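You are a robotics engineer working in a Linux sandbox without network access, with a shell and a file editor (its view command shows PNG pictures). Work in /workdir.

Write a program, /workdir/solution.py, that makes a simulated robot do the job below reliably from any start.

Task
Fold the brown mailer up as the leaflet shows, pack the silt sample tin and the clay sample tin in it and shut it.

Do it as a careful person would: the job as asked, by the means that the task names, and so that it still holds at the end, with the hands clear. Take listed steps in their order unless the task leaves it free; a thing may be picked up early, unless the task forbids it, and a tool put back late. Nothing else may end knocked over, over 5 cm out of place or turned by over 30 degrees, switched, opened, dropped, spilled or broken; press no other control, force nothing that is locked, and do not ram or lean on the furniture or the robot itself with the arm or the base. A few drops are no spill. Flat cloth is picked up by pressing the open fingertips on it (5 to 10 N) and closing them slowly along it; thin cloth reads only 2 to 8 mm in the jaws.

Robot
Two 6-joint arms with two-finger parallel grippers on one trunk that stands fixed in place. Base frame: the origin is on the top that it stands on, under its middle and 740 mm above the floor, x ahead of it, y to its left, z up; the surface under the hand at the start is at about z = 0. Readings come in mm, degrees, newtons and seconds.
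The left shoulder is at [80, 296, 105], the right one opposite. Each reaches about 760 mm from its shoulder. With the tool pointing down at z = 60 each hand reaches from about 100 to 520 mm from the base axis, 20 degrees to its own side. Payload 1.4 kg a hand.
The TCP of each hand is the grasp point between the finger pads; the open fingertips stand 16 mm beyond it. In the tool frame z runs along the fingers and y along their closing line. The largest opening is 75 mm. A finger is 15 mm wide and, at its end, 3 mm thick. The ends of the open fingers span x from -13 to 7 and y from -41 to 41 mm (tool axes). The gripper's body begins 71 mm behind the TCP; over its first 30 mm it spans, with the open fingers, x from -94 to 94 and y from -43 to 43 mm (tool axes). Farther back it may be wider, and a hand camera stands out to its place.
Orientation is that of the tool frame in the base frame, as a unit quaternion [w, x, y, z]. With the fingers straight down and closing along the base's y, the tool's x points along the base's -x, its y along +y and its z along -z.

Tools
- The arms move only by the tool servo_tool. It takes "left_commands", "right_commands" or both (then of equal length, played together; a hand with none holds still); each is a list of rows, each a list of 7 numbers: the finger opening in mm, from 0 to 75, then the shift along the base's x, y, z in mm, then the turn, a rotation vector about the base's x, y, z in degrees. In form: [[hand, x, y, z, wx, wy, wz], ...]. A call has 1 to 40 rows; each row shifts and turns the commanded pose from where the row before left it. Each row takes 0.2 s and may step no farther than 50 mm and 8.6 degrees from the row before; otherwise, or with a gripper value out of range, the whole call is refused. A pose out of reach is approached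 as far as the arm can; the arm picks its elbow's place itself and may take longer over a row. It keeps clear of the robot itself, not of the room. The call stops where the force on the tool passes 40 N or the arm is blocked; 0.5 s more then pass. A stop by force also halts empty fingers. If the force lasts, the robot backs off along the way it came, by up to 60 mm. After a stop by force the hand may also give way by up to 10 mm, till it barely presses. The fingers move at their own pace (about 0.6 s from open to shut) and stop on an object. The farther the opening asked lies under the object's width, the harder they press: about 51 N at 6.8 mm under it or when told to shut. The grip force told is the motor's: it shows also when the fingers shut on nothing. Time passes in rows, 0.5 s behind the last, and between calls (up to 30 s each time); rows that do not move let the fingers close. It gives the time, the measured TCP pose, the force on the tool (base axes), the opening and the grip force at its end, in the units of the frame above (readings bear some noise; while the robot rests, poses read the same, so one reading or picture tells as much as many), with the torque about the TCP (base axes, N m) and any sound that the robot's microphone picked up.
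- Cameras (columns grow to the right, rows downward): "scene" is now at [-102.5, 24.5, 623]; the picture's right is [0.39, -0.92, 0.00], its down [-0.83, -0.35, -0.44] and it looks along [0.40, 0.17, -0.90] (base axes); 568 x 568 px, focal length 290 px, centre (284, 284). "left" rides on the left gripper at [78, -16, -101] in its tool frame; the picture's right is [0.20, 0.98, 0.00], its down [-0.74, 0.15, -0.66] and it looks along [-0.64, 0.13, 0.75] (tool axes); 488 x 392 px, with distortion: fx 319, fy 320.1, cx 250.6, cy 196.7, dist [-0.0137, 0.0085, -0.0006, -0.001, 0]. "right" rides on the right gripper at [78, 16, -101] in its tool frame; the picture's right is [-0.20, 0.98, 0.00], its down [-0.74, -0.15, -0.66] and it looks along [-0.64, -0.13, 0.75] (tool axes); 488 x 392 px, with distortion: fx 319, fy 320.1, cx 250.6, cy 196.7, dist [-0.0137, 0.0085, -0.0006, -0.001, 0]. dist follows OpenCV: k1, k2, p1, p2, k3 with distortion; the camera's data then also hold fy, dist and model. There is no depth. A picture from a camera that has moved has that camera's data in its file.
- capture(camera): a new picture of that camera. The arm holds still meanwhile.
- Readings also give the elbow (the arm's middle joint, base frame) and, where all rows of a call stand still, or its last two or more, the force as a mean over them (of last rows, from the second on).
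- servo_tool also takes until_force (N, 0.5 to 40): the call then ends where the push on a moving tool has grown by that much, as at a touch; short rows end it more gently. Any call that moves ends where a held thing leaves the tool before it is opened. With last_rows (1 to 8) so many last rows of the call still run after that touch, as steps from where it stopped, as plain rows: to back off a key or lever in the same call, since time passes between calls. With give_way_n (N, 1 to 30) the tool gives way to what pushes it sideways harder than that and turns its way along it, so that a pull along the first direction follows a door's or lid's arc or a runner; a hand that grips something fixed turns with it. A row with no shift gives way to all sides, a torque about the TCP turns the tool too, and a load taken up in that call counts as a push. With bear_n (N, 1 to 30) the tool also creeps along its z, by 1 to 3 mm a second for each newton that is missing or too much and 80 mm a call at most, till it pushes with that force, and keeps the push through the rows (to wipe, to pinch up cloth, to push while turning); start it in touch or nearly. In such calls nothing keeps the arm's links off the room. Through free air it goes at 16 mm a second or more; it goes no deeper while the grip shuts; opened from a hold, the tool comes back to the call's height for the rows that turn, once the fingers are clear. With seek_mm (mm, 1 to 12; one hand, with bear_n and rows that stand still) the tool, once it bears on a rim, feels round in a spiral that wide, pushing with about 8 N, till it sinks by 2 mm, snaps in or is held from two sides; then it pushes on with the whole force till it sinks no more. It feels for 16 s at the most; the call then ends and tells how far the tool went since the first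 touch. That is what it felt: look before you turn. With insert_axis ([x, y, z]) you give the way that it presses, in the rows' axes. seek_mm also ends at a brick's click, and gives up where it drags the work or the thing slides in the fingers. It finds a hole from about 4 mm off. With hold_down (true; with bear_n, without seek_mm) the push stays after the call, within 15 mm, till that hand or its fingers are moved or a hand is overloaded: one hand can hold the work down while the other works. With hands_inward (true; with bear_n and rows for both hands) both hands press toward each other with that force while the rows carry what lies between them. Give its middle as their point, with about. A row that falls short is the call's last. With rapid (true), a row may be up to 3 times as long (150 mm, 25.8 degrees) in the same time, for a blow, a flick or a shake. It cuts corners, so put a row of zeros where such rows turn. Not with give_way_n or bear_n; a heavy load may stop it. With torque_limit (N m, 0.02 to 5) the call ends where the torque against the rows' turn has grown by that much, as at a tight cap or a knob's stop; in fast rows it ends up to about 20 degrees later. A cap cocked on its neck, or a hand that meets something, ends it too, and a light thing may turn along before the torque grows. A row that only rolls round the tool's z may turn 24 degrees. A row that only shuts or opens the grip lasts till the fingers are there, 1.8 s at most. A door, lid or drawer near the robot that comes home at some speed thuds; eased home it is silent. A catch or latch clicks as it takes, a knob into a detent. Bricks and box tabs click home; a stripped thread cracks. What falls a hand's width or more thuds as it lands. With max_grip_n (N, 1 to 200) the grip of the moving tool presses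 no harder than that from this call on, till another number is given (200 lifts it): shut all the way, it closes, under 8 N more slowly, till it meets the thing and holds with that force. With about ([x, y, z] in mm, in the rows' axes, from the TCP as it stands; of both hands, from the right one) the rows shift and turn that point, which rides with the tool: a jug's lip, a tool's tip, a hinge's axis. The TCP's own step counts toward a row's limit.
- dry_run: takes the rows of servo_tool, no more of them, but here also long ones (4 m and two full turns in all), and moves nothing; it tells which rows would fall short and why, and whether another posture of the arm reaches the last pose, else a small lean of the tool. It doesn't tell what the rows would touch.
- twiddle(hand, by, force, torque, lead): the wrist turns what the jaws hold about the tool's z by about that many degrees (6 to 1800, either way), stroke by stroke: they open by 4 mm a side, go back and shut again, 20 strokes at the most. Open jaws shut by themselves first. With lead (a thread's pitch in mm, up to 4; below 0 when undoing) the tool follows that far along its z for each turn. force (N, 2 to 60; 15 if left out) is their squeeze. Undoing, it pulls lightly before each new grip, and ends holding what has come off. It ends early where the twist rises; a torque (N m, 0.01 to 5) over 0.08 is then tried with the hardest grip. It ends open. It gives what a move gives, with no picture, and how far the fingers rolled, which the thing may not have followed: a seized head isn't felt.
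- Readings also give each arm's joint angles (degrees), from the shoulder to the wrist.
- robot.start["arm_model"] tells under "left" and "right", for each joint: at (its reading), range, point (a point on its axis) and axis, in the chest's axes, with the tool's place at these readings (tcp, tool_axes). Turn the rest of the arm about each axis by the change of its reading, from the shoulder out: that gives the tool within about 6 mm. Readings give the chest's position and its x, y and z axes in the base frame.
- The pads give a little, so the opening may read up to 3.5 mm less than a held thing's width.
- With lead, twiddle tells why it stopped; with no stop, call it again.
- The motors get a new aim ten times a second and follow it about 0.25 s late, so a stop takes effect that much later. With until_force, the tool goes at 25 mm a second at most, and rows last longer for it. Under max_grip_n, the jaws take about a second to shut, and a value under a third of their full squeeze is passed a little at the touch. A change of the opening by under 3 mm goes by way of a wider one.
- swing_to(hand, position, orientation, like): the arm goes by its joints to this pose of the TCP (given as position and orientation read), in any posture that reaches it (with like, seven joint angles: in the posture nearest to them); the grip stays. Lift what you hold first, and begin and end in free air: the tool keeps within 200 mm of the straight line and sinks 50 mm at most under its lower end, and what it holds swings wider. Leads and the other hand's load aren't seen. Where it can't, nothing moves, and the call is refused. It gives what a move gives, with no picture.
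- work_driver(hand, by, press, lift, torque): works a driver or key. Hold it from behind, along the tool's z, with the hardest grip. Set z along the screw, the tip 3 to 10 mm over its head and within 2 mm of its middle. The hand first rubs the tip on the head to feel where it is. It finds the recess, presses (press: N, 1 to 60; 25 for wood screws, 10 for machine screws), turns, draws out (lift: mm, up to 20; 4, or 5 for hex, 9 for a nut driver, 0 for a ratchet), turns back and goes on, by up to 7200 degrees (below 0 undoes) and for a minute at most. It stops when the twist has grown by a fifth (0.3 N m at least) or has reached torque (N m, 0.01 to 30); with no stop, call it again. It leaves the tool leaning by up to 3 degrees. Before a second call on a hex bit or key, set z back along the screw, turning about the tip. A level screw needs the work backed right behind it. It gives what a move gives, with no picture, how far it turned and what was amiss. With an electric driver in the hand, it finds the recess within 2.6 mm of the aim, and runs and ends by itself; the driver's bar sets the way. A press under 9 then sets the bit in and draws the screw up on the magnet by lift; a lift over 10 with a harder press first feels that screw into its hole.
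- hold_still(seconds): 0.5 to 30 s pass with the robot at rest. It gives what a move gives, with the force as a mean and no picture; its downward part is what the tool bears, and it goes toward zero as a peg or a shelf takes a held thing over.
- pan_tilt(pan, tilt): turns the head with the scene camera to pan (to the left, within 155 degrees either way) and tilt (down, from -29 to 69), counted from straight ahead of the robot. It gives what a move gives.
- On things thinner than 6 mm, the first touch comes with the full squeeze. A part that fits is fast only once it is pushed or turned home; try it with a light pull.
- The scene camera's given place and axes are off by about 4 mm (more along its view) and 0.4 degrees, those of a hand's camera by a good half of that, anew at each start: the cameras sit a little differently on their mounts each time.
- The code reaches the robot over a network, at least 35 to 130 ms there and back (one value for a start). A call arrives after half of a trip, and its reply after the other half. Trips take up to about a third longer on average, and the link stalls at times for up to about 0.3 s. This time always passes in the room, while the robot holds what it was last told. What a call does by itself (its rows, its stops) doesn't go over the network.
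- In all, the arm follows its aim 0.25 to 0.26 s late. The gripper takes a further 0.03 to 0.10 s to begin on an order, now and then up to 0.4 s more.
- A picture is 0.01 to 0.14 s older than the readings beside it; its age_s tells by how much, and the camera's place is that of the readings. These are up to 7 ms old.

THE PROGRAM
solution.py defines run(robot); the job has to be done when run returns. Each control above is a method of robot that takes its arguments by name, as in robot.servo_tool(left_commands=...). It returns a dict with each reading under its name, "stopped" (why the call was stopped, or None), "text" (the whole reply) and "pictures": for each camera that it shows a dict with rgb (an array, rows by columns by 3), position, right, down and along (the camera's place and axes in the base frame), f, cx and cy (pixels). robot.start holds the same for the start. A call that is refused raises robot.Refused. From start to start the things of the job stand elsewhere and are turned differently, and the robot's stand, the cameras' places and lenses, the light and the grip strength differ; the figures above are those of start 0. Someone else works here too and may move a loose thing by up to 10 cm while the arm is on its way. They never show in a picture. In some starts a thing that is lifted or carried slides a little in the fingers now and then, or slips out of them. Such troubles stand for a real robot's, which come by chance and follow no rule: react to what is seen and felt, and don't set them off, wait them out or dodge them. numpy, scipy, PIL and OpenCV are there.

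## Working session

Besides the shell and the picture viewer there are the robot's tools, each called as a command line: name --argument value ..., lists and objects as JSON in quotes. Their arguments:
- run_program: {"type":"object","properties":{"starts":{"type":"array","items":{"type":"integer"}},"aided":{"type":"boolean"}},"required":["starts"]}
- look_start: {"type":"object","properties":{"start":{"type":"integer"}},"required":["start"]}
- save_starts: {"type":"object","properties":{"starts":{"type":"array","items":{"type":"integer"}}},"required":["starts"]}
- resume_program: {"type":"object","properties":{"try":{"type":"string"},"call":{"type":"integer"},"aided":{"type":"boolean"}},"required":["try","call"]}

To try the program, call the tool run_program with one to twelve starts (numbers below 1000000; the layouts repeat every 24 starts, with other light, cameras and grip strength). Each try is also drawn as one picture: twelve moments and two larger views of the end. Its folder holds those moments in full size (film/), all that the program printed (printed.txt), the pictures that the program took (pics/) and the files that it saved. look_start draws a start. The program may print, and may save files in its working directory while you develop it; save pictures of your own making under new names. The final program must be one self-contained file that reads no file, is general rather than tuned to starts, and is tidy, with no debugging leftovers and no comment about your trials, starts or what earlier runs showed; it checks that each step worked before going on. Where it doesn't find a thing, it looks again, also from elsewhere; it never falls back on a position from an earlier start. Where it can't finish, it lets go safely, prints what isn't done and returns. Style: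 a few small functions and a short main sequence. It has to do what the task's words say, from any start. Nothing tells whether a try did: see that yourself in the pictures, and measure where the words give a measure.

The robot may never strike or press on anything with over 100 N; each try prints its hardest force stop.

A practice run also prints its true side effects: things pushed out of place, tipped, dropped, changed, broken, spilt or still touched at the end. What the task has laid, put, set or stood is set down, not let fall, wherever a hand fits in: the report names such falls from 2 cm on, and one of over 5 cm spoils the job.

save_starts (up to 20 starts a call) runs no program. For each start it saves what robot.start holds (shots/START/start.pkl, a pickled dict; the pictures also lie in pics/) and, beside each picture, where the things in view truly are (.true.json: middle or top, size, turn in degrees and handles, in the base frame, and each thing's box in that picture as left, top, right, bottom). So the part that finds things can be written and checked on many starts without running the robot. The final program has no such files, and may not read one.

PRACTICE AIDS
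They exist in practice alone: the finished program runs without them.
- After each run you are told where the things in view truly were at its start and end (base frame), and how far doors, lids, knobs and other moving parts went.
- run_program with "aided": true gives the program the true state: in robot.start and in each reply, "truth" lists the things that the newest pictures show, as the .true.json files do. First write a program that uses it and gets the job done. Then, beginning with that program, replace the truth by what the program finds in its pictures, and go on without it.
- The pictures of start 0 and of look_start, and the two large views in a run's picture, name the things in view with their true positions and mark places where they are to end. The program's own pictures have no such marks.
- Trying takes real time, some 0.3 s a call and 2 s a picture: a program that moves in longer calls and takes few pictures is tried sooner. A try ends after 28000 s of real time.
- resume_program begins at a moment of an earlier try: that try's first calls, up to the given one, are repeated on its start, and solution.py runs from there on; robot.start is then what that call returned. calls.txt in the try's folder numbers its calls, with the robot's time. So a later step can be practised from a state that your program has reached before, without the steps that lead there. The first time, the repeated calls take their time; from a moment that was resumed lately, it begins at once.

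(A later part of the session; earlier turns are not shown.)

```bash
cd /workdir; cat src/d_*.py src/e_*.py
```

```text
# ---------------------------------------------------------------- the robot

@dataclass
class Way:
    """A waypoint: the place between the fingertips, the tool's axes, the opening, the force to push with,
    the length of the steps that lead there and the seconds to stay."""
    tip: np.ndarray
    axes: np.ndarray
    gap: float = 0
    push: tuple = (0, 0, 0)
    step: float = 6
    stay: float = 0

    def placed(self, frame):
        return replace(self, tip=frame.out(self.tip), axes=frame.R @ self.axes, push=frame.R @ self.push)

    def moved(self, shift, **changes):
        return replace(self, tip=self.tip + shift, **changes)

    def of(self, hand):
        """The right hand's waypoint, mirrored if it is for the left."""
        if hand == 'right':
            return self
        flip = np.diag([-1., 1, 1])
        return replace(self, tip=flip @ self.tip, axes=flip @ self.axes * [1, -1, 1], push=flip @ self.push)


def between(start, end, gap, step):
    """Rows (frame, opening) that lead straight from one frame to another."""
    turn = to_rotvec(end.R @ start.R.T)
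    count = max(1, int(np.ceil(max(norm(end.p - start.p) / step, norm(turn) / 7))))
    return [(Frame(start.p + (end.p - start.p) * k, from_rotvec(turn * k) @ start.R), gap)
            for k in np.arange(1, count + 1) / count]


class Rig:
    """The robot as it truly stands and moves. Postures are joint angles as they are commanded and read."""

    def __init__(self, robot):
        self.robot, self.reading = robot, robot.start
        self.errors = {'left': ARM_ERROR_MEAN, 'right': ARM_ERROR_MEAN, 'scene': np.zeros(6)}
        self.sent = {hand: self.read(hand) for hand in SIDE}
        self.gap = dict.fromkeys(SIDE, 75.)
        self.lenses = {hand: Picture(robot.start['pictures'][hand]) for hand in SIDE}
        self.mounts = {hand: self.read(hand).inverse() @ self.lenses[hand].camera for hand in SIDE}
        self.astray = set(SIDE)  # hands whose command is known only from a reading
        self.clicks = 0

    def call(self, name, **arguments):
        reply = getattr(self.robot, name)(**arguments)
        if 'clock' in reply:
            self.reading = reply
        self.clicks += reply['text'].count('click')
        return reply

    def read(self, hand):
        return Frame(vec(*self.reading[f'{hand}_position']),
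                     Rotation.from_quat(np.roll(self.reading[f'{hand}_orientation'], -1)).as_matrix())

    def opening(self, hand):
        return self.reading[f'{hand}_finger_gap']

    def q(self, hand):
        return posture(hand, self.sent[hand].p, self.sent[hand].R)

    def here(self, hand):
        """The waypoint at which the hand truly is."""
        tool = true_tool(hand, self.read(hand), self.errors[hand])
        return Way(tool.out(TIP), tool.R, self.gap[hand])

    def centres(self, hand, q, gap):
        errors = self.errors[hand]
        return stand_error(hand, errors).out(ball_centres(hand, q + joint_errors(hand, q, errors), gap))

    def posture_for(self, hand, tip, axes):
        stand = stand_error(hand, self.errors[hand])
        q = true = posture(hand, stand.into(tip - axes @ TIP), stand.R.T @ axes)
        for _ in range(2):
            q = true - joint_errors(hand, q, self.errors[hand])
        return q

    @staticmethod
    def tip_jacobian(hand, q):
        points, R, axes = chain(hand, q)
        return np.cross(axes, points[6] + R[5] @ TIP - points[:6]) / 1000

    def command(self, hand, way):
        """The frame to send, which lies beyond the waypoint by as much as the joints give under the push."""
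        q = self.posture_for(hand, way.tip, way.axes)
        if spare(q) < -2:
            raise Trouble(f'the {hand} hand cannot reach there')
        return tool_frame(hand, q + np.degrees(self.tip_jacobian(hand, q) @ way.push / STIFFNESS))

    def force(self, hand):
        """What the fingertips push with, from how far the joints are behind their commands."""
        read = self.read(hand)
        q = posture(hand, read.p, read.R)
        return np.linalg.lstsq(self.tip_jacobian(hand, q) / STIFFNESS[:, None], np.radians(self.q(hand) - q),
                               rcond=None)[0]

    def play(self, rows, **options):
        """Sends rows (frame, opening) by hand; a hand with fewer stays at its last. False if a touch ended them."""
        while any(rows.values()):
            count = min(40, max(map(len, rows.values())))
            meant = {hand: (rows.get(hand, []) + (rows.get(hand) or [(self.sent[hand], self.gap[hand])])[-1:] * count)
                     for hand in SIDE}
            commands = {f'{hand}_commands': [] for hand in rows}
            for hand in rows:
                for frame, gap in meant[hand][:count]:
                    last = self.sent[hand]
                    commands[f'{hand}_commands'].append(
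                        np.r_[gap, frame.p - last.p, to_rotvec(frame.R @ last.R.T)].tolist())
                    self.sent[hand], self.gap[hand] = frame, gap
            reply = self.call('servo_tool', **commands, **options)
            stop = reply['stopped']
            if not stop and 'as far as the arm can' not in reply['text']:
                rows = {hand: part[count:] for hand, part in rows.items() if part[count:]}
                continue
            for hand in SIDE if stop else rows:
                self.sent[hand] = self.read(hand)
                self.astray.add(hand)
            if stop and 'held thing' in stop:
                done = int(re.search(r'row (\d+)', stop)[1])
                rows = {hand: between(self.sent[hand], *meant[hand][done - 1], 10) + rows.get(hand, [])[done:]
                        for hand in SIDE}
            elif stop and options:
                return False
            else:
                raise Trouble(stop or 'an arm fell short')
        return True

    def follow(self, hand, ways, **options):
        rows, last = [], self.sent[hand]
        for way in ways:
            frame = self.command(hand, way)
            rows += between(last, frame, way.gap, way.step)
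            last = frame
            if way.stay < 2:
                rows += rows[-1:] * round(way.stay / .2)
            else:
                self.play({hand: rows})
                self.call('hold_still', seconds=way.stay)
                rows = []
        return self.play({hand: rows}, **options)

    def swing(self, hand, postures, gap, step=38):
        """Goes by the joints through these postures."""
        rows, last = [], self.q(hand)
        for q in postures:
            for count in range(1, 200):
                tool = tool_frame(hand, np.linspace(last, q, count + 1))
                turns = to_rotvec(tool.R[1:] @ tool.R[:-1].transpose(0, 2, 1))
                if norm(np.diff(tool.p, axis=0)).max() < step and norm(turns).max() < 8.2:
                    break
            rows += rows[-1:] + [(Frame(p, R), gap) for p, R in zip(tool.p[1:], tool.R[1:])]
            last = q
        self.play({hand: rows})

    def realign(self, hand):
        """In free air: makes the command known again."""
        if hand in self.astray:
            frame = self.sent[hand]
            self.call('swing_to', hand=hand, position=frame.p.tolist(), like=self.reading[f'{hand}_joint angles'],
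                      orientation=np.roll(Rotation.from_matrix(frame.R).as_quat(), 1).tolist())
            self.astray.remove(hand)

    def land(self, hand, way):
        """Feels for the surface at the waypoint. Gives the shift that takes the waypoint onto it."""
        above = way.moved(Z * 7, step=15)
        self.follow(hand, [above])
        drift = (above.tip - self.here(hand).tip) * [.7, .7, 0]
        along = way.axes[:, 2]
        for depth in (4.5, 7.5, 10.5, 13.5):
            self.follow(hand, [way.moved(drift + along * depth, step=3)])
            push = self.force(hand) @ along
            if push > 6:
                return drift + Z * (self.here(hand).tip[2] - way.tip[2] - .06 * push * along[2])
        self.follow(hand, [way.moved(Z * 45, step=15)])
        raise Trouble('no surface is felt under the fingertips')

    def pin(self, hand, way):
        """Presses the fingertips on the card with the waypoint's force."""
        way = way.moved(self.land(hand, way))
        for _ in range(3):
            self.follow(hand, [way])
            missing = self.force(hand)[2] - way.push[2]
            if missing < 3:
                return
            way = replace(way, tip=np.r_[self.here(hand).tip[:2], way.tip[2] - missing / 3])

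    def picture(self, camera, leaflet=None, data=None):
        """A picture with the camera's true frame, and the frame that was read."""
        picture = Picture(data or self.call('capture', camera=camera)['pictures'][camera])
        read = picture.camera
        picture.camera = true_camera(camera, read, camera in SIDE and self.read(camera), self.errors)
        arms = [np.c_[self.centres(hand, posture(hand, self.read(hand).p, self.read(hand).R), self.opening(hand)),
                      BALL_RADIUS * 1.1 + 4] for hand in SIDE]
        picture.hide(np.concatenate([*arms, MAST]), leaflet)
        return picture, read


# ---------------------------------------------------------------- moving about

# Room to keep from the arm's own body, the other arm, the mailer, the table, the leaflet and the tins.
ROOM_IN_TRANSIT = vec(5, 12, 15, 20, 25, 15)
ROOM_AT_WORK = vec(6, 8, 3, 5, 12, 8)
PARK, READY = vec(12, -15, 95, 72, 90, 0), vec(20, -28, 112, 70, 90, 0)
IS_FINGER = np.arange(len(BALL_LINK)) >= len(BALLS)
FAR = 999.


def ball_gaps(centres, others, radii):
    squares = (centres ** 2).sum(-1)[..., None] + (others ** 2).sum(-1)[..., None, :]
    return (np.sqrt(np.maximum(squares - 2 * centres @ np.swapaxes(others, -1, -2), 0)) - radii).min(-1)


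def body_gaps(centres):
    inner = BALL_LINK <= 1
    own = np.where(BALL_LINK >= 3, ball_gaps(centres, centres[..., inner, :], BALL_RADIUS[inner]), FAR)
    return np.minimum(own, ball_gaps(centres, MAST[:, :3], MAST[:, 3]))


def cheapest_path(nodes, intrusion, tests):
    """From the first posture to the second; legs are tested as they come into question. Also its worst intrusion."""
    lengths = (np.abs(nodes[:, None] - nodes) * [8, 8, 6, 4, 4, 3]).max(2)
    costs, tested = lengths + 60, np.full(lengths.shape, np.nan)
    while True:
        spent = np.isfinite(tested).sum() > tests
        before, path = dijkstra(costs + spent * 1e6 * np.isnan(tested), indices=0, return_predecessors=True)[1], [1]
        while path[0]:
            path.insert(0, before[path[0]])
        untested = [(a, b) for a, b in zip(path, path[1:]) if np.isnan(tested[a, b])]
        if not untested:
            return tested[path[:-1], path[1:]].max(), nodes[path[1:]]
        for a, b in untested:
            tested[a, b] = intrusion(np.linspace(nodes[a], nodes[b], int(lengths[a, b] / 16) + 3)).max()
            costs[a, b] += 150 * tested[a, b]


class Job:
    """What is known of the things on the table, and the motions that keep clear of them."""

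    def __init__(self, robot):
        self.rig = Rig(robot)
        self.mailer = self.leaflet = self.table = None
        self.tins = {}
        self.sightings, self.lies = [], []
        self.random = np.random.default_rng(0)

    def gaps(self, hand, q, opening, alone=False):
        """The centres of the arm's balls, and how far each ball is from each kind of obstacle.

        Alone, the other arm counts as parked and the mailer as flat."""
        other = OTHER[hand], PARK if alone else self.rig.q(OTHER[hand]), self.rig.gap[OTHER[hand]]
        read, true = ball_centres(hand, q, opening), self.rig.centres(hand, q, opening)
        gaps = np.full((*true.shape[:-1], 6), FAR)
        gaps[..., 0] = np.minimum(body_gaps(read), body_gaps(true) + 5)
        gaps[..., 1] = np.minimum(ball_gaps(read, ball_centres(*other), BALL_RADIUS),
                                  ball_gaps(true, self.rig.centres(*other), BALL_RADIUS) + 5)
        gaps[..., 3] = true[..., 2]
        if self.leaflet:
            gaps[..., 4] = leaflet_distance(self.leaflet, true)
        if self.tins:
            gaps[..., 5] = ball_gaps(true, np.array(list(self.tins.values())) + Z * 8, TIN_RADIUS + 2)
        if self.mailer and not alone:
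            gaps[..., 2] = self.mailer.distance(true)
        gaps[..., BALL_LINK == 0, :] = FAR
        return true, gaps - BALL_RADIUS[:, None]

    def ease(self, hand, tips, axes, opening=0, alone=False):
        """How much room the arm has to spare at these places; the fingers may touch what they work on."""
        q = self.rig.posture_for(hand, tips, axes)
        ease = 3 * spare(q) - 6
        reached = ease > 0
        if reached.any():
            gaps = self.gaps(hand, q[reached], opening, alone)[1] - ROOM_AT_WORK
            gaps[:, IS_FINGER[:, None] & (np.arange(6) > 1) & (np.arange(6) != 4)] = FAR
            ease[reached] = np.minimum(ease[reached], gaps.min((1, 2)))
        return ease

    def best_of(self, options, alone=False):
        """Of options (hand, cost, equally many waypoints), the hand and waypoints with most room; None if none fits."""
        scored = []
        for hand in {option[0] for option in options}:
            own = [option for option in options if option[0] == hand]
            tips, axes = (np.array([[getattr(way, part) for way in ways] for *_, ways in own]) for part in ('tip', 'axes'))
            ease = self.ease(hand, tips, axes, own[0][2][0].gap, alone).min(1)
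            scored += [(min(room, 25) - cost, hand, ways) for room, (_, cost, ways) in zip(ease, own) if room > 0]
        return max(scored, key=lambda s: s[0])[1:] if scored else None

    def vias(self, hand, start, goal, count):
        """Postures through which the arm might get round things."""
        vias = []
        for q in (start, goal):
            tool = tool_frame(hand, q)
            vias += [posture(hand, tool.p + shift, tool.R) for shift in (Z * 45, Z * 100, tool.R[:, 2] * -60)]
            vias += [np.r_[READY[:4], q[4:]]]
        for along in (0, .5, 1):
            q = start + along * (goal - start)
            vias += [q + (READY - q) * [0, back, back, back, 0, 0] for back in (.3, .6, 1)]
        q = start + self.random.uniform(-.5, 1.5, (count, 1)).clip(0, 1) * (goal - start)
        far = self.random.random((count, 1)) ** 2
        q += (READY - q) * far * self.random.random((count, 6))
        vias = np.r_[vias, q + self.random.normal(size=(count, 6)) * [18, 12, 12, 20, 20, 30] * (.3 + far)]
        limit = np.maximum(np.abs(tool_frame(hand, np.array([start, goal])).p).max(0) + 20, (400, 400, 380))
        return vias[(spare(vias) > 4) & (np.abs(tool_frame(hand, vias).p) < limit).all(1)]

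    def route(self, hand, goal, opening):
        """The postures of a short way to the goal that keeps clear of everything."""
        start = self.rig.q(hand)
        end_centres, end_gaps = self.gaps(hand, np.array([start, goal]), opening)

        def intrusion(q):
            centres, gaps = self.gaps(hand, q, opening)
            away = norm(centres[:, None] - end_centres)[..., None]
            wanted = np.minimum(ROOM_IN_TRANSIT, (end_gaps - 1.5 + .15 * away).min(1))
            return np.maximum(wanted - gaps, 0).max((1, 2))
        found = []
        for count in (50, 120, 250):
            vias = self.vias(hand, start, goal, count)
            found.append(cheapest_path(np.r_[[start, goal], vias[intrusion(vias) < 3]], intrusion, 3 * count))
            if found[-1][0] < 3:
                break
        worst, path = min(found, key=lambda f: f[0])
        if worst > 10:
            raise Trouble(f'no free way is found for the {hand} arm')
        return path

    def reach(self, hand, way):
        goal = self.rig.posture_for(hand, way.tip, way.axes)
        if spare(goal) < -2:
            raise Trouble(f'the {hand} hand cannot reach there')
        self.rig.swing(hand, self.route(hand, goal, max(way.gap, self.rig.opening(hand))), way.gap)

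    def park(self, *hands):
        for hand in hands:
            places = np.array([PARK, READY, READY + [-15, -12, 10, 0, 0, 0]])
            room = np.minimum(self.gaps(hand, places, 75)[1].min((1, 2)), 40)
            goal = places[room.argmax()]
            if np.abs(goal - self.rig.q(hand)).max() > 1:
                self.rig.swing(hand, self.route(hand, goal, self.rig.opening(hand)), self.rig.gap[hand])
            self.rig.realign(hand)

    def picture(self, camera):
        return self.rig.picture(camera, self.leaflet)[0]

    def look(self, **angles):
        """Finds where the mailer is now, and which of the given angles each named panel is at."""
        picture = self.picture('scene')

        def fitted(mailer):
            for name, tried in angles.items():
                mailer = search_angle(picture, mailer, name.replace('_', ' '), tried)
            free = {'x': 10, 'y': 10, 'yaw': 5, **({'back': 4} if mailer['back'] > 10 else {})}
            return fit_outline(picture, mailer, free, (6, 4, 3, 2))
        mailer, _, share = fitted(self.mailer)
        if share < .7:
            other, _, other_share = fitted(search_pose(picture, self.mailer, 150, range(-40, 41, 5)))
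            if other_share > share + .15 and agreement(picture, other)[0] > agreement(picture, mailer)[0]:
                mailer, share = other, other_share
        self.mailer = mailer
        return share

    def placed(self, hand, ways):
        """The right hand's waypoints in the mailer's frame, made this hand's in the base frame."""
        return [way.of(hand).placed(self.mailer.frame) for way in ways]

    def approach(self, hand, way):
        """Reaches a waypoint in the mailer's frame, and goes after the mailer if it is then seen elsewhere."""
        for _ in range(4):
            aimed, = self.placed(hand, [way])
            self.reach(hand, aimed)
            self.look()
            if norm(self.placed(hand, [way])[0].tip - aimed.tip) < 6:
                return
        raise Trouble('the mailer is not seen to stay in one place')

    def stroke(self, hand, ways, shift=0):
        self.rig.follow(hand, [way.moved(shift) for way in self.placed(hand, ways)])

    def lift(self, hand, height=45):
        here = self.rig.here(hand)
        self.rig.follow(hand, [here.moved(Z * 5, step=15), here.moved(Z * height, step=25)])

    def let_go(self, hand, gap=40):
        here = self.rig.here(hand)
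        self.rig.follow(hand, [replace(here, step=15), replace(here, gap=gap, stay=.4),
                               here.moved(Z * 40 - here.axes[:, 2] * 30, gap=gap, step=15)])
```

```bash
cd /workdir; cat src/f_*.py
```

```text
# ---------------------------------------------------------------- getting to know the place

CELL = 10
GROUND = np.stack(np.meshgrid(np.arange(-400, 801, CELL), np.arange(-800, 801, CELL), [0.], indexing='ij'), -1)[:, :, 0]


def on_ground(layer, points, coarse=1):
    cells = np.rint((points[..., :2] - GROUND[0, 0, :2]) / (CELL * coarse)).astype(int)
    return layer[np.clip(cells[..., 0], 0, layer.shape[0] - 1), np.clip(cells[..., 1], 0, layer.shape[1] - 1)]


def table_map(picture, mailer):
    """How far each cell of the ground is inside the table: the smooth, bright surface round the blank."""
    pixels = picture.project(GROUND)
    light = np.log(picture.sample(cv2.medianBlur(picture.rgb.sum(2), 5), pixels) + .01)
    apart = mailer.distance(GROUND)
    seen = (picture.sample(picture.clear, pixels) > .5) & (apart > 12)
    near = seen & (apart < 50)
    smooth = cv2.morphologyEx(light, cv2.MORPH_GRADIENT, np.ones((2, 2))) < .07
    alike = seen & smooth & (np.abs(light - np.median(light[near]) + .05) < .4)
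    patches = cv2.connectedComponents(alike.astype(np.uint8), connectivity=4)[1]
    table = np.isin(patches, patches[near & alike]) | (apart < 5)
    nearest = distance_transform_edt(~(seen | table), return_distances=False, return_indices=True)
    return CELL * distance_transform_edt(cv2.medianBlur(table[tuple(nearest)].astype(np.uint8), 11))


def note_tins(job, picture, colours):
    for colour in colours:
        found = find_tin(picture, colour)
        if found and not (job.leaflet and leaflet_distance(job.leaflet, found[0]) < 15):
            job.tins[colour] = found[0]


def survey(job):
    """Finds the leaflet, the blank and the table with the head's camera."""
    rig = job.rig
    first = rig.picture('scene', data=rig.robot.start['pictures']['scene'])[0]
    job.leaflet = find_leaflet(first)
    note_tins(job, first, TINS)
    job.park(*SIDE)
    best = 0
    for pan, tilt in ((0, 64), (-40, 60), (40, 60), (130, 69), (-130, 69)):
        rig.call('pan_tilt', pan=pan, tilt=tilt)
        job.leaflet = job.leaflet or find_leaflet(job.picture('scene'))
        picture = job.picture('scene')
        mailer = search_pose(picture, Mailer({'x': 150}), 450, range(0, 360, 6))
        mailer, edges, share = fit_outline(picture, mailer, {'x': 20, 'y': 20, 'yaw': 10}, (6, 4, 3, 2))
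        if share > .5 and len(edges.pixels) > best:
            best, job.mailer = len(edges.pixels), mailer
            job.table = table_map(picture, mailer) if job.table is None else job.table
        if job.leaflet and job.mailer:
            break
    if pan:
        rig.call('pan_tilt', pan=0, tilt=64)
    if not job.mailer:
        raise Trouble('the blank is not seen')


def viewpoints(job, hand, targets, distances):
    """Postures, with ample room round the hand, in which its camera looks at the targets; and the camera's frames."""
    count, mount = len(targets), job.rig.mounts[hand]
    R = (rot(Z, job.random.uniform(0, 360, count)) @ rot(Y, job.random.uniform(130, 180, count))
         @ rot(Z, job.random.uniform(0, 360, count)))
    eyes = targets - R[..., 2] * job.random.uniform(*distances, (count, 1))
    axes = R @ mount.R.T
    q = job.rig.posture_for(hand, eyes + axes @ (TIP - mount.p), axes)
    good = np.flatnonzero(spare(q) > 8)
    centres, gaps = job.gaps(hand, q[good], job.rig.gap[hand])
    wrists = centres[:, BALL_LINK > 2]
    within = (wrists[..., 0] + np.abs(wrists[..., 1])).max(1) < max(640, np.abs(targets[:, :2]).sum(1).max() + 60)
    good = good[((gaps - ROOM_IN_TRANSIT).min(1) > [8, 15, 35, 35, 25, 25]).all(1) & within]
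    return q[good], [Frame(eyes[k], R[k]) for k in good]


def spread_views(job, hand, count):
    """Postures that show much of the blank's outline and are as unlike each other and earlier ones as can be."""
    targets = job.mailer.frame.out(job.random.uniform((-70, -30, 0), (70, 140, 0), (2500, 3)))
    q, cameras = viewpoints(job, hand, targets, (200, 330))
    lens, outline = job.rig.lenses[hand], job.mailer.place(EDGE_POINT, EDGE_PANEL)[::9]
    size = np.array(lens.clear.shape[::-1])
    shown = np.array([(np.abs(lens.project(outline, camera) / size - .5) < .48).all(1).mean() for camera in cameras])
    q = q[shown > min(.55, np.percentile(shown, 60))]
    used = [posture(hand, s.tool_read.p, s.tool_read.R) for s in job.sightings if s.camera == hand] or [PARK]
    chosen = []
    for _ in range(count):
        chosen.append(q[norm((q[:, None] - np.array(used + chosen)) * [1.5, 1.5, 1.5, 1, 1, .6]).min(1).argmax()])
    tour = [job.rig.q(hand)]
    while chosen:
        tour.append(chosen.pop(int(np.abs(np.array(chosen) - tour[-1]).max(1).argmin())))
    return tour[1:]


def sighting(job, camera):
    picture, read = job.rig.picture(camera, job.leaflet)
    edges = blank_edges(picture, job.mailer)
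    return [Sighting(camera, picture, read, camera in SIDE and job.rig.read(camera), edges, len(job.lies))] if edges else []


def learn_errors(job, views=7):
    """Works out how far the arms and cameras are from their readings by looking at the flat blank from many postures."""
    for hand in SIDE:
        for _ in range(3):
            job.look()
            lie, seen = job.mailer, sighting(job, 'scene')
            for q in spread_views(job, hand, views):
                job.rig.swing(hand, job.route(hand, q, job.rig.gap[hand]), job.rig.gap[hand])
                seen += sighting(job, hand)
            job.park(hand)
            job.look()
            if len(seen) > views - 2 and norm(job.mailer.frame.p - lie.frame.p) < 3:
                break
        else:
            raise Trouble(f'the {hand} camera does not make out the blank')
        job.sightings += seen
        job.lies.append(lie)
    job.rig.errors, job.lies = calibrate(job.sightings, job.lies)
    job.mailer = job.lies[-1]
    job.look()


# ---------------------------------------------------------------- the tins

TINS = {'blue': 'silt', 'red': 'clay'}
GRIP_HEIGHT = 6


def search_tin(job, colour):
    """Looks for a tin with the head's camera, then with the hands' where it was last and all round."""
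    last = job.tins.pop(colour, None)
    note_tins(job, job.picture('scene'), [colour])
    spots = [vec(x, y * s, 0) for x, y in ((60, 130), (130, 470), (300, 200), (340, 440)) for s in (1, -1)]
    for spot in ([] if last is None else [last]) + spots:
        if colour in job.tins:
            return
        hand = 'left' if spot[1] > 0 else 'right'
        job.park(OTHER[hand])
        q, _ = viewpoints(job, hand, np.tile(spot, (1500, 1)), (230, 300))
        if len(q):
            goal = q[np.abs(q - job.rig.q(hand)).max(1).argmin()]
            job.rig.swing(hand, job.route(hand, goal, 75), job.rig.gap[hand])
            note_tins(job, job.picture(hand), [colour])
    if colour not in job.tins:
        raise Trouble(f'the {TINS[colour]} sample tin is not seen')


def grips(job, foot, hands, leans=(0, 20, 35)):
    """The hand that can grip a tin standing here, with its waypoints above and round it; None if none can."""
    options = []
    for hand in hands:
        home = bearing(arm_base(hand) - foot)
        tilted = [(lean, aim(home + turn, lean, roll)) for lean in leans if lean for turn in range(-90, 91, 30)
                  for roll in (0, 180)]
        for lean, axes in [(0, aim(home, 0, roll)) for roll in range(0, 360, 20)] + tilted:
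            grip = Way(foot + Z * GRIP_HEIGHT, axes, 75)
            options.append((hand, 2 * lean, [grip.moved(axes[:, 2] * -60), grip]))
    return job.best_of(options)


def pick_up(job, colour, hands, leans):
    """Grips the tin and lifts it off the table. Gives the hand and how it held the tin there; None if out of reach."""
    rig = job.rig
    for _ in range(8):
        if colour not in job.tins:
            search_tin(job, colour)
        foot = job.tins[colour]
        found = grips(job, foot, hands, leans)
        if not found:
            return None
        hand, (above, grip) = found
        job.park(OTHER[hand])
        job.reach(hand, above)
        seen = find_tin(job.picture(hand), colour)
        if not seen:
            search_tin(job, colour)
            continue
        job.tins[colour] = seen[0]
        if norm(seen[0] - foot) > 12 or not seen[1]:
            continue
        above, grip = above.moved(seen[0] - foot, step=15), grip.moved(seen[0] - foot, step=15)
        rig.follow(hand, [above.moved(grip.axes[:, 2] * 25)])
        if rig.follow(hand, [grip], until_force=22):
            rig.follow(hand, [replace(grip, gap=0, stay=.8), grip.moved(Z * 25, gap=0, step=12)])
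            if rig.opening(hand) > 35:
                del job.tins[colour]
                return hand, grip
        rig.follow(hand, [above])
    raise Trouble(f'the {TINS[colour]} sample tin does not stay in the fingers')


def resting_places(job, hand, grip):
    """Options to set down a tin, held so, out of the way and within easy reach."""
    options = []
    for foot in (vec(x, y * SIDE[hand], 0) for x in (130, 215, 290) for y in (400, 440, 480)):
        free = [on_ground(job.table, foot) - 50, job.mailer.distance(foot) - 70,
                *(norm(foot - other) - 110 for other in job.tins.values())]
        if min(free) > 0:
            for turn in range(0, 360, 30):
                down = Way(foot + Z * GRIP_HEIGHT, rot(Z, turn) @ grip.axes, 75)
                cost = norm(foot - vec(215, 400 * SIDE[hand], 0)) / 20 + abs(wrap(turn)) / 60
                options.append((hand, cost, [down.moved(Z * 25), down]))
    return options


def set_aside(job, colour):
    """Stands the tin beside an arm, if that can be done on the side away from the other tin."""
    others = [foot for name, foot in job.tins.items() if name != colour]
    hands = sorted(SIDE, key=lambda h: SIDE[h] * sum(foot[1] for foot in others) - SIDE[h] * job.tins[colour][1])
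    for _ in range(4):
        hand, grip = next(filter(None, (pick_up(job, colour, [h], (0, 20, 35)) for h in hands)), (None, None))
        found = hand and job.best_of(resting_places(job, hand, grip))
        if not found:
            raise Trouble(f'the {TINS[colour]} sample tin cannot be set aside')
        above, down = found[1]
        job.reach(hand, replace(above, gap=0))
        if job.rig.opening(hand) > 35:
            job.rig.follow(hand, [replace(down, gap=0), replace(down, stay=.6),
                                  down.moved(down.axes[:, 2] * -65, step=20)])
            job.tins[colour] = down.tip * [1, 1, 0]
            return job.park(hand)
        job.park(hand)
        search_tin(job, colour)
    raise Trouble(f'the {TINS[colour]} sample tin does not stay in the fingers')


def clear_table(job):
    """Finds both tins and moves those that stand where the mailer is to be folded."""
    for colour in TINS:
        if colour not in job.tins:
            search_tin(job, colour)
    for colour in sorted(TINS, key=lambda c: abs(job.tins[c][1])):
        if abs(job.tins[colour][1]) < 350:
            set_aside(job, colour)


# ---------------------------------------------------------------- sliding the flat blank

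FRICTION_MIDDLE, FRICTION_RADIUS = vec(0, 51.5, 0), 123
PUSH_LEAN, PUSH_RUN_UP = 18, 13


def push_table():
    """Every push on an edge, in the blank's frame: the fingertip's path, and the blank's shift and turn along it."""
    right = [(202, -32, 180), (202, 0, 180), (202, 32, 180), (180, 49.3, -90), (180, -49.3, 90), (120, 169, 180),
             (35, 262, -90), (30, -108.5, 90), (68, -108.5, 90)]
    paths, shifts, turns = [], [], []
    for u, v, inward in right + [(-u, v, 180 - inward) for u, v, inward in right] + [(0, 262, -90)]:
        for slant in (-14, 0, 14):
            point, force = vec(u, v, 0), heading(inward + slant)
            spin = np.cross(point - FRICTION_MIDDLE, force)[2] / FRICTION_RADIUS ** 2
            speed = norm(force + spin * np.cross(Z, point - FRICTION_MIDDLE))
            for length in (12, 20, 30, 45, 65, 90, 120, 155):
                travel = np.linspace(0, length, 7) / speed
                turn = np.degrees(spin * travel)
                shift = rot(Z, turn / 2) @ (force - spin * np.cross(Z, FRICTION_MIDDLE))
                shift *= (travel * np.sinc(turn / 360))[:, None]
                path = shift + rot(Z, turn) @ (point - 3 * heading(inward))
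                paths.append(np.r_[[point - PUSH_RUN_UP * heading(inward)], path])
                shifts.append(shift)
                turns.append(turn)
    return np.array(paths), np.array(shifts), np.array(turns)


PUSH_PATH, PUSH_SHIFT, PUSH_TURN = push_table()


def push_axes(azimuth, roll):
    """The fingers trail, so that the arm's give lifts them rather than digs them in."""
    return aim(azimuth, PUSH_LEAN, roll) @ rot(Y, -14)


def reach_map(job):
    """For cells of the ground and twelve directions, one bit for each hand and roll that can push there."""
    cells = GROUND[::3, ::3]
    bits = np.zeros((*cells.shape[:2], 12), int)
    for first, hand in zip((0, 12), SIDE):
        near = (np.abs(norm(cells - arm_base(hand)) - 360) < 235) & (cells[..., 0] > -130) & (cells[..., 0] < 520)
        for direction, roll in np.ndindex(12, 12):
            free = job.ease(hand, cells[near], push_axes(30 * direction, 30 * roll), alone=True) > 8
            bits[near, direction] |= free << (first + roll)
    return bits


def pose_misses(poses, goal):
    return np.stack([poses[..., 0] - goal[0], poses[..., 1] - goal[1], wrap(poses[..., 2] - goal[2])], -1)


def plan_push(job, bits, goal, slack, barred):
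    """The first of the fewest pushes found that bring the blank to the goal (x, y, yaw), by a beam search."""
    outline = EDGE_POINT[::12]
    room = np.min([norm(GROUND - foot) - TIN_RADIUS for foot in job.tins.values()]
                  + [leaflet_distance(job.leaflet, GROUND) if job.leaflet else GROUND[..., 2] + FAR], 0)
    least = min(15, on_ground(room, job.mailer.frame.out(outline)).min() - 3)
    poses, firsts, visited = vec(job.mailer['x'], job.mailer['y'], job.mailer['yaw'])[None], None, set()
    for _ in range(14):
        R, places = rot(Z, poses[:, 2]), poses * [1, 1, 0]
        paths = PUSH_PATH[:, [0, 4, 7]] @ np.swapaxes(R, 1, 2)[:, None] + places[:, None, None]
        shared = np.bitwise_and.reduce(on_ground(bits, paths, 3), axis=2)
        direction = np.rint(bearing(paths[:, :, 2] - paths[:, :, 0]) / 30).astype(int)[..., None] + [-1, 0, 1]
        able = np.take_along_axis(shared, direction % 12, 2).any(2) & (on_ground(job.table, paths) > 20).all(2)
        able &= (on_ground(room, paths) > 15).all(2)
        if firsts is None:
            able[:, barred] = False
        parent, push = np.nonzero(able)
        after = places[parent] + apply(R[parent], PUSH_SHIFT[push, -1]) + (poses[parent, 2] + PUSH_TURN[push, -1])[:, None] * Z
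        middle = after * [1, 1, 0] + rot(Z, after[:, 2]) @ FRICTION_MIDDLE
        miss = np.abs(pose_misses(after, goal) / slack).max(1)
        away = norm(middle - np.r_[goal[:2], 0] - rot(Z, goal[2]) @ FRICTION_MIDDLE) / 110
        order = np.argsort(np.where(miss < .7, miss - 1, away + np.abs(wrap(after[:, 2] - goal[2])) / 45))[:6000]
        order = order[on_ground(job.table, middle[order]) > 70]
        stages = rot(Z, poses[parent[order], 2:] + PUSH_TURN[push[order]][:, 2::2])
        swept = (outline @ np.swapaxes(stages, 2, 3) + places[parent[order], None, None]
                 + (PUSH_SHIFT[push[order]][:, 2::2] @ np.swapaxes(R[parent[order]], 1, 2))[:, :, None])
        kept = []
        for k in order[on_ground(room, swept).min((1, 2)) >= least]:
            key = tuple(np.rint(after[k] / [20, 20, 8]))
            if miss[k] < .7:
                return push[k] if firsts is None else firsts[parent[k]]
            if key not in visited and len(kept) < 250:
                visited.add(key)
                kept.append(k)
        if not kept:
            break
        poses, firsts = after[kept], push[kept] if firsts is None else firsts[parent[kept]]
    raise Trouble('no way is found to slide the blank into place')


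def push_blank(job, push):
    """Makes one of the table's pushes. False if no hand can, or there is no table to start from."""
    path, frame = PUSH_PATH[push], job.mailer.frame
    along = heading(bearing(path[-1] - path[1]))
    options = [(hand, abs(turn) / 5, [Way(tip, push_axes(bearing(along) + turn, roll)).placed(frame)
                                      for tip in (path[0] + Z * 45, path[0], path[4], path[-1], path[-1] + Z * 45)])
               for hand in SIDE for turn in range(-45, 46, 15) for roll in range(0, 360, 15)]
    found = job.best_of(options, alone=True)
    if not found:
        return False
    hand, (above, start, *_) = found
    job.park(OTHER[hand])
    job.reach(hand, above)
    job.look()
    if norm(job.mailer.frame.out(path[0]) - start.tip) > 5:
        return True
    try:
        shift = job.rig.land(hand, start)
    except Trouble:
        return False
    job.rig.follow(hand, [replace(start, tip=frame.out(tip) + shift - Z * min(5, 1 + 2 * k), step=5,
                                  push=frame.R @ along * 3 - Z * 2) for k, tip in enumerate(path[1:])])
    job.lift(hand)
    x, y, _ = frame.out(PUSH_SHIFT[push, -1])
    job.mailer = job.mailer.but({'x': x, 'y': y, 'yaw': wrap(job.mailer['yaw'] + PUSH_TURN[push, -1])})
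    job.look()
    return True


def lay_blank(job, goal=(98, 12, -88), slack=(9, 16, 6)):
    """Slides the blank, push by push on its edges, to where both hands can work on it."""
    bits, barred = None, []
    for _ in range(30):
        if (np.abs(pose_misses(vec(job.mailer['x'], job.mailer['y'], job.mailer['yaw']), goal)) < slack).all():
            return job.park(*SIDE)
        bits = reach_map(job) if bits is None else bits
        push = plan_push(job, bits, goal, slack, barred)
        barred = [] if push_blank(job, push) else barred + [push]
    raise Trouble('the blank does not slide into place')
```

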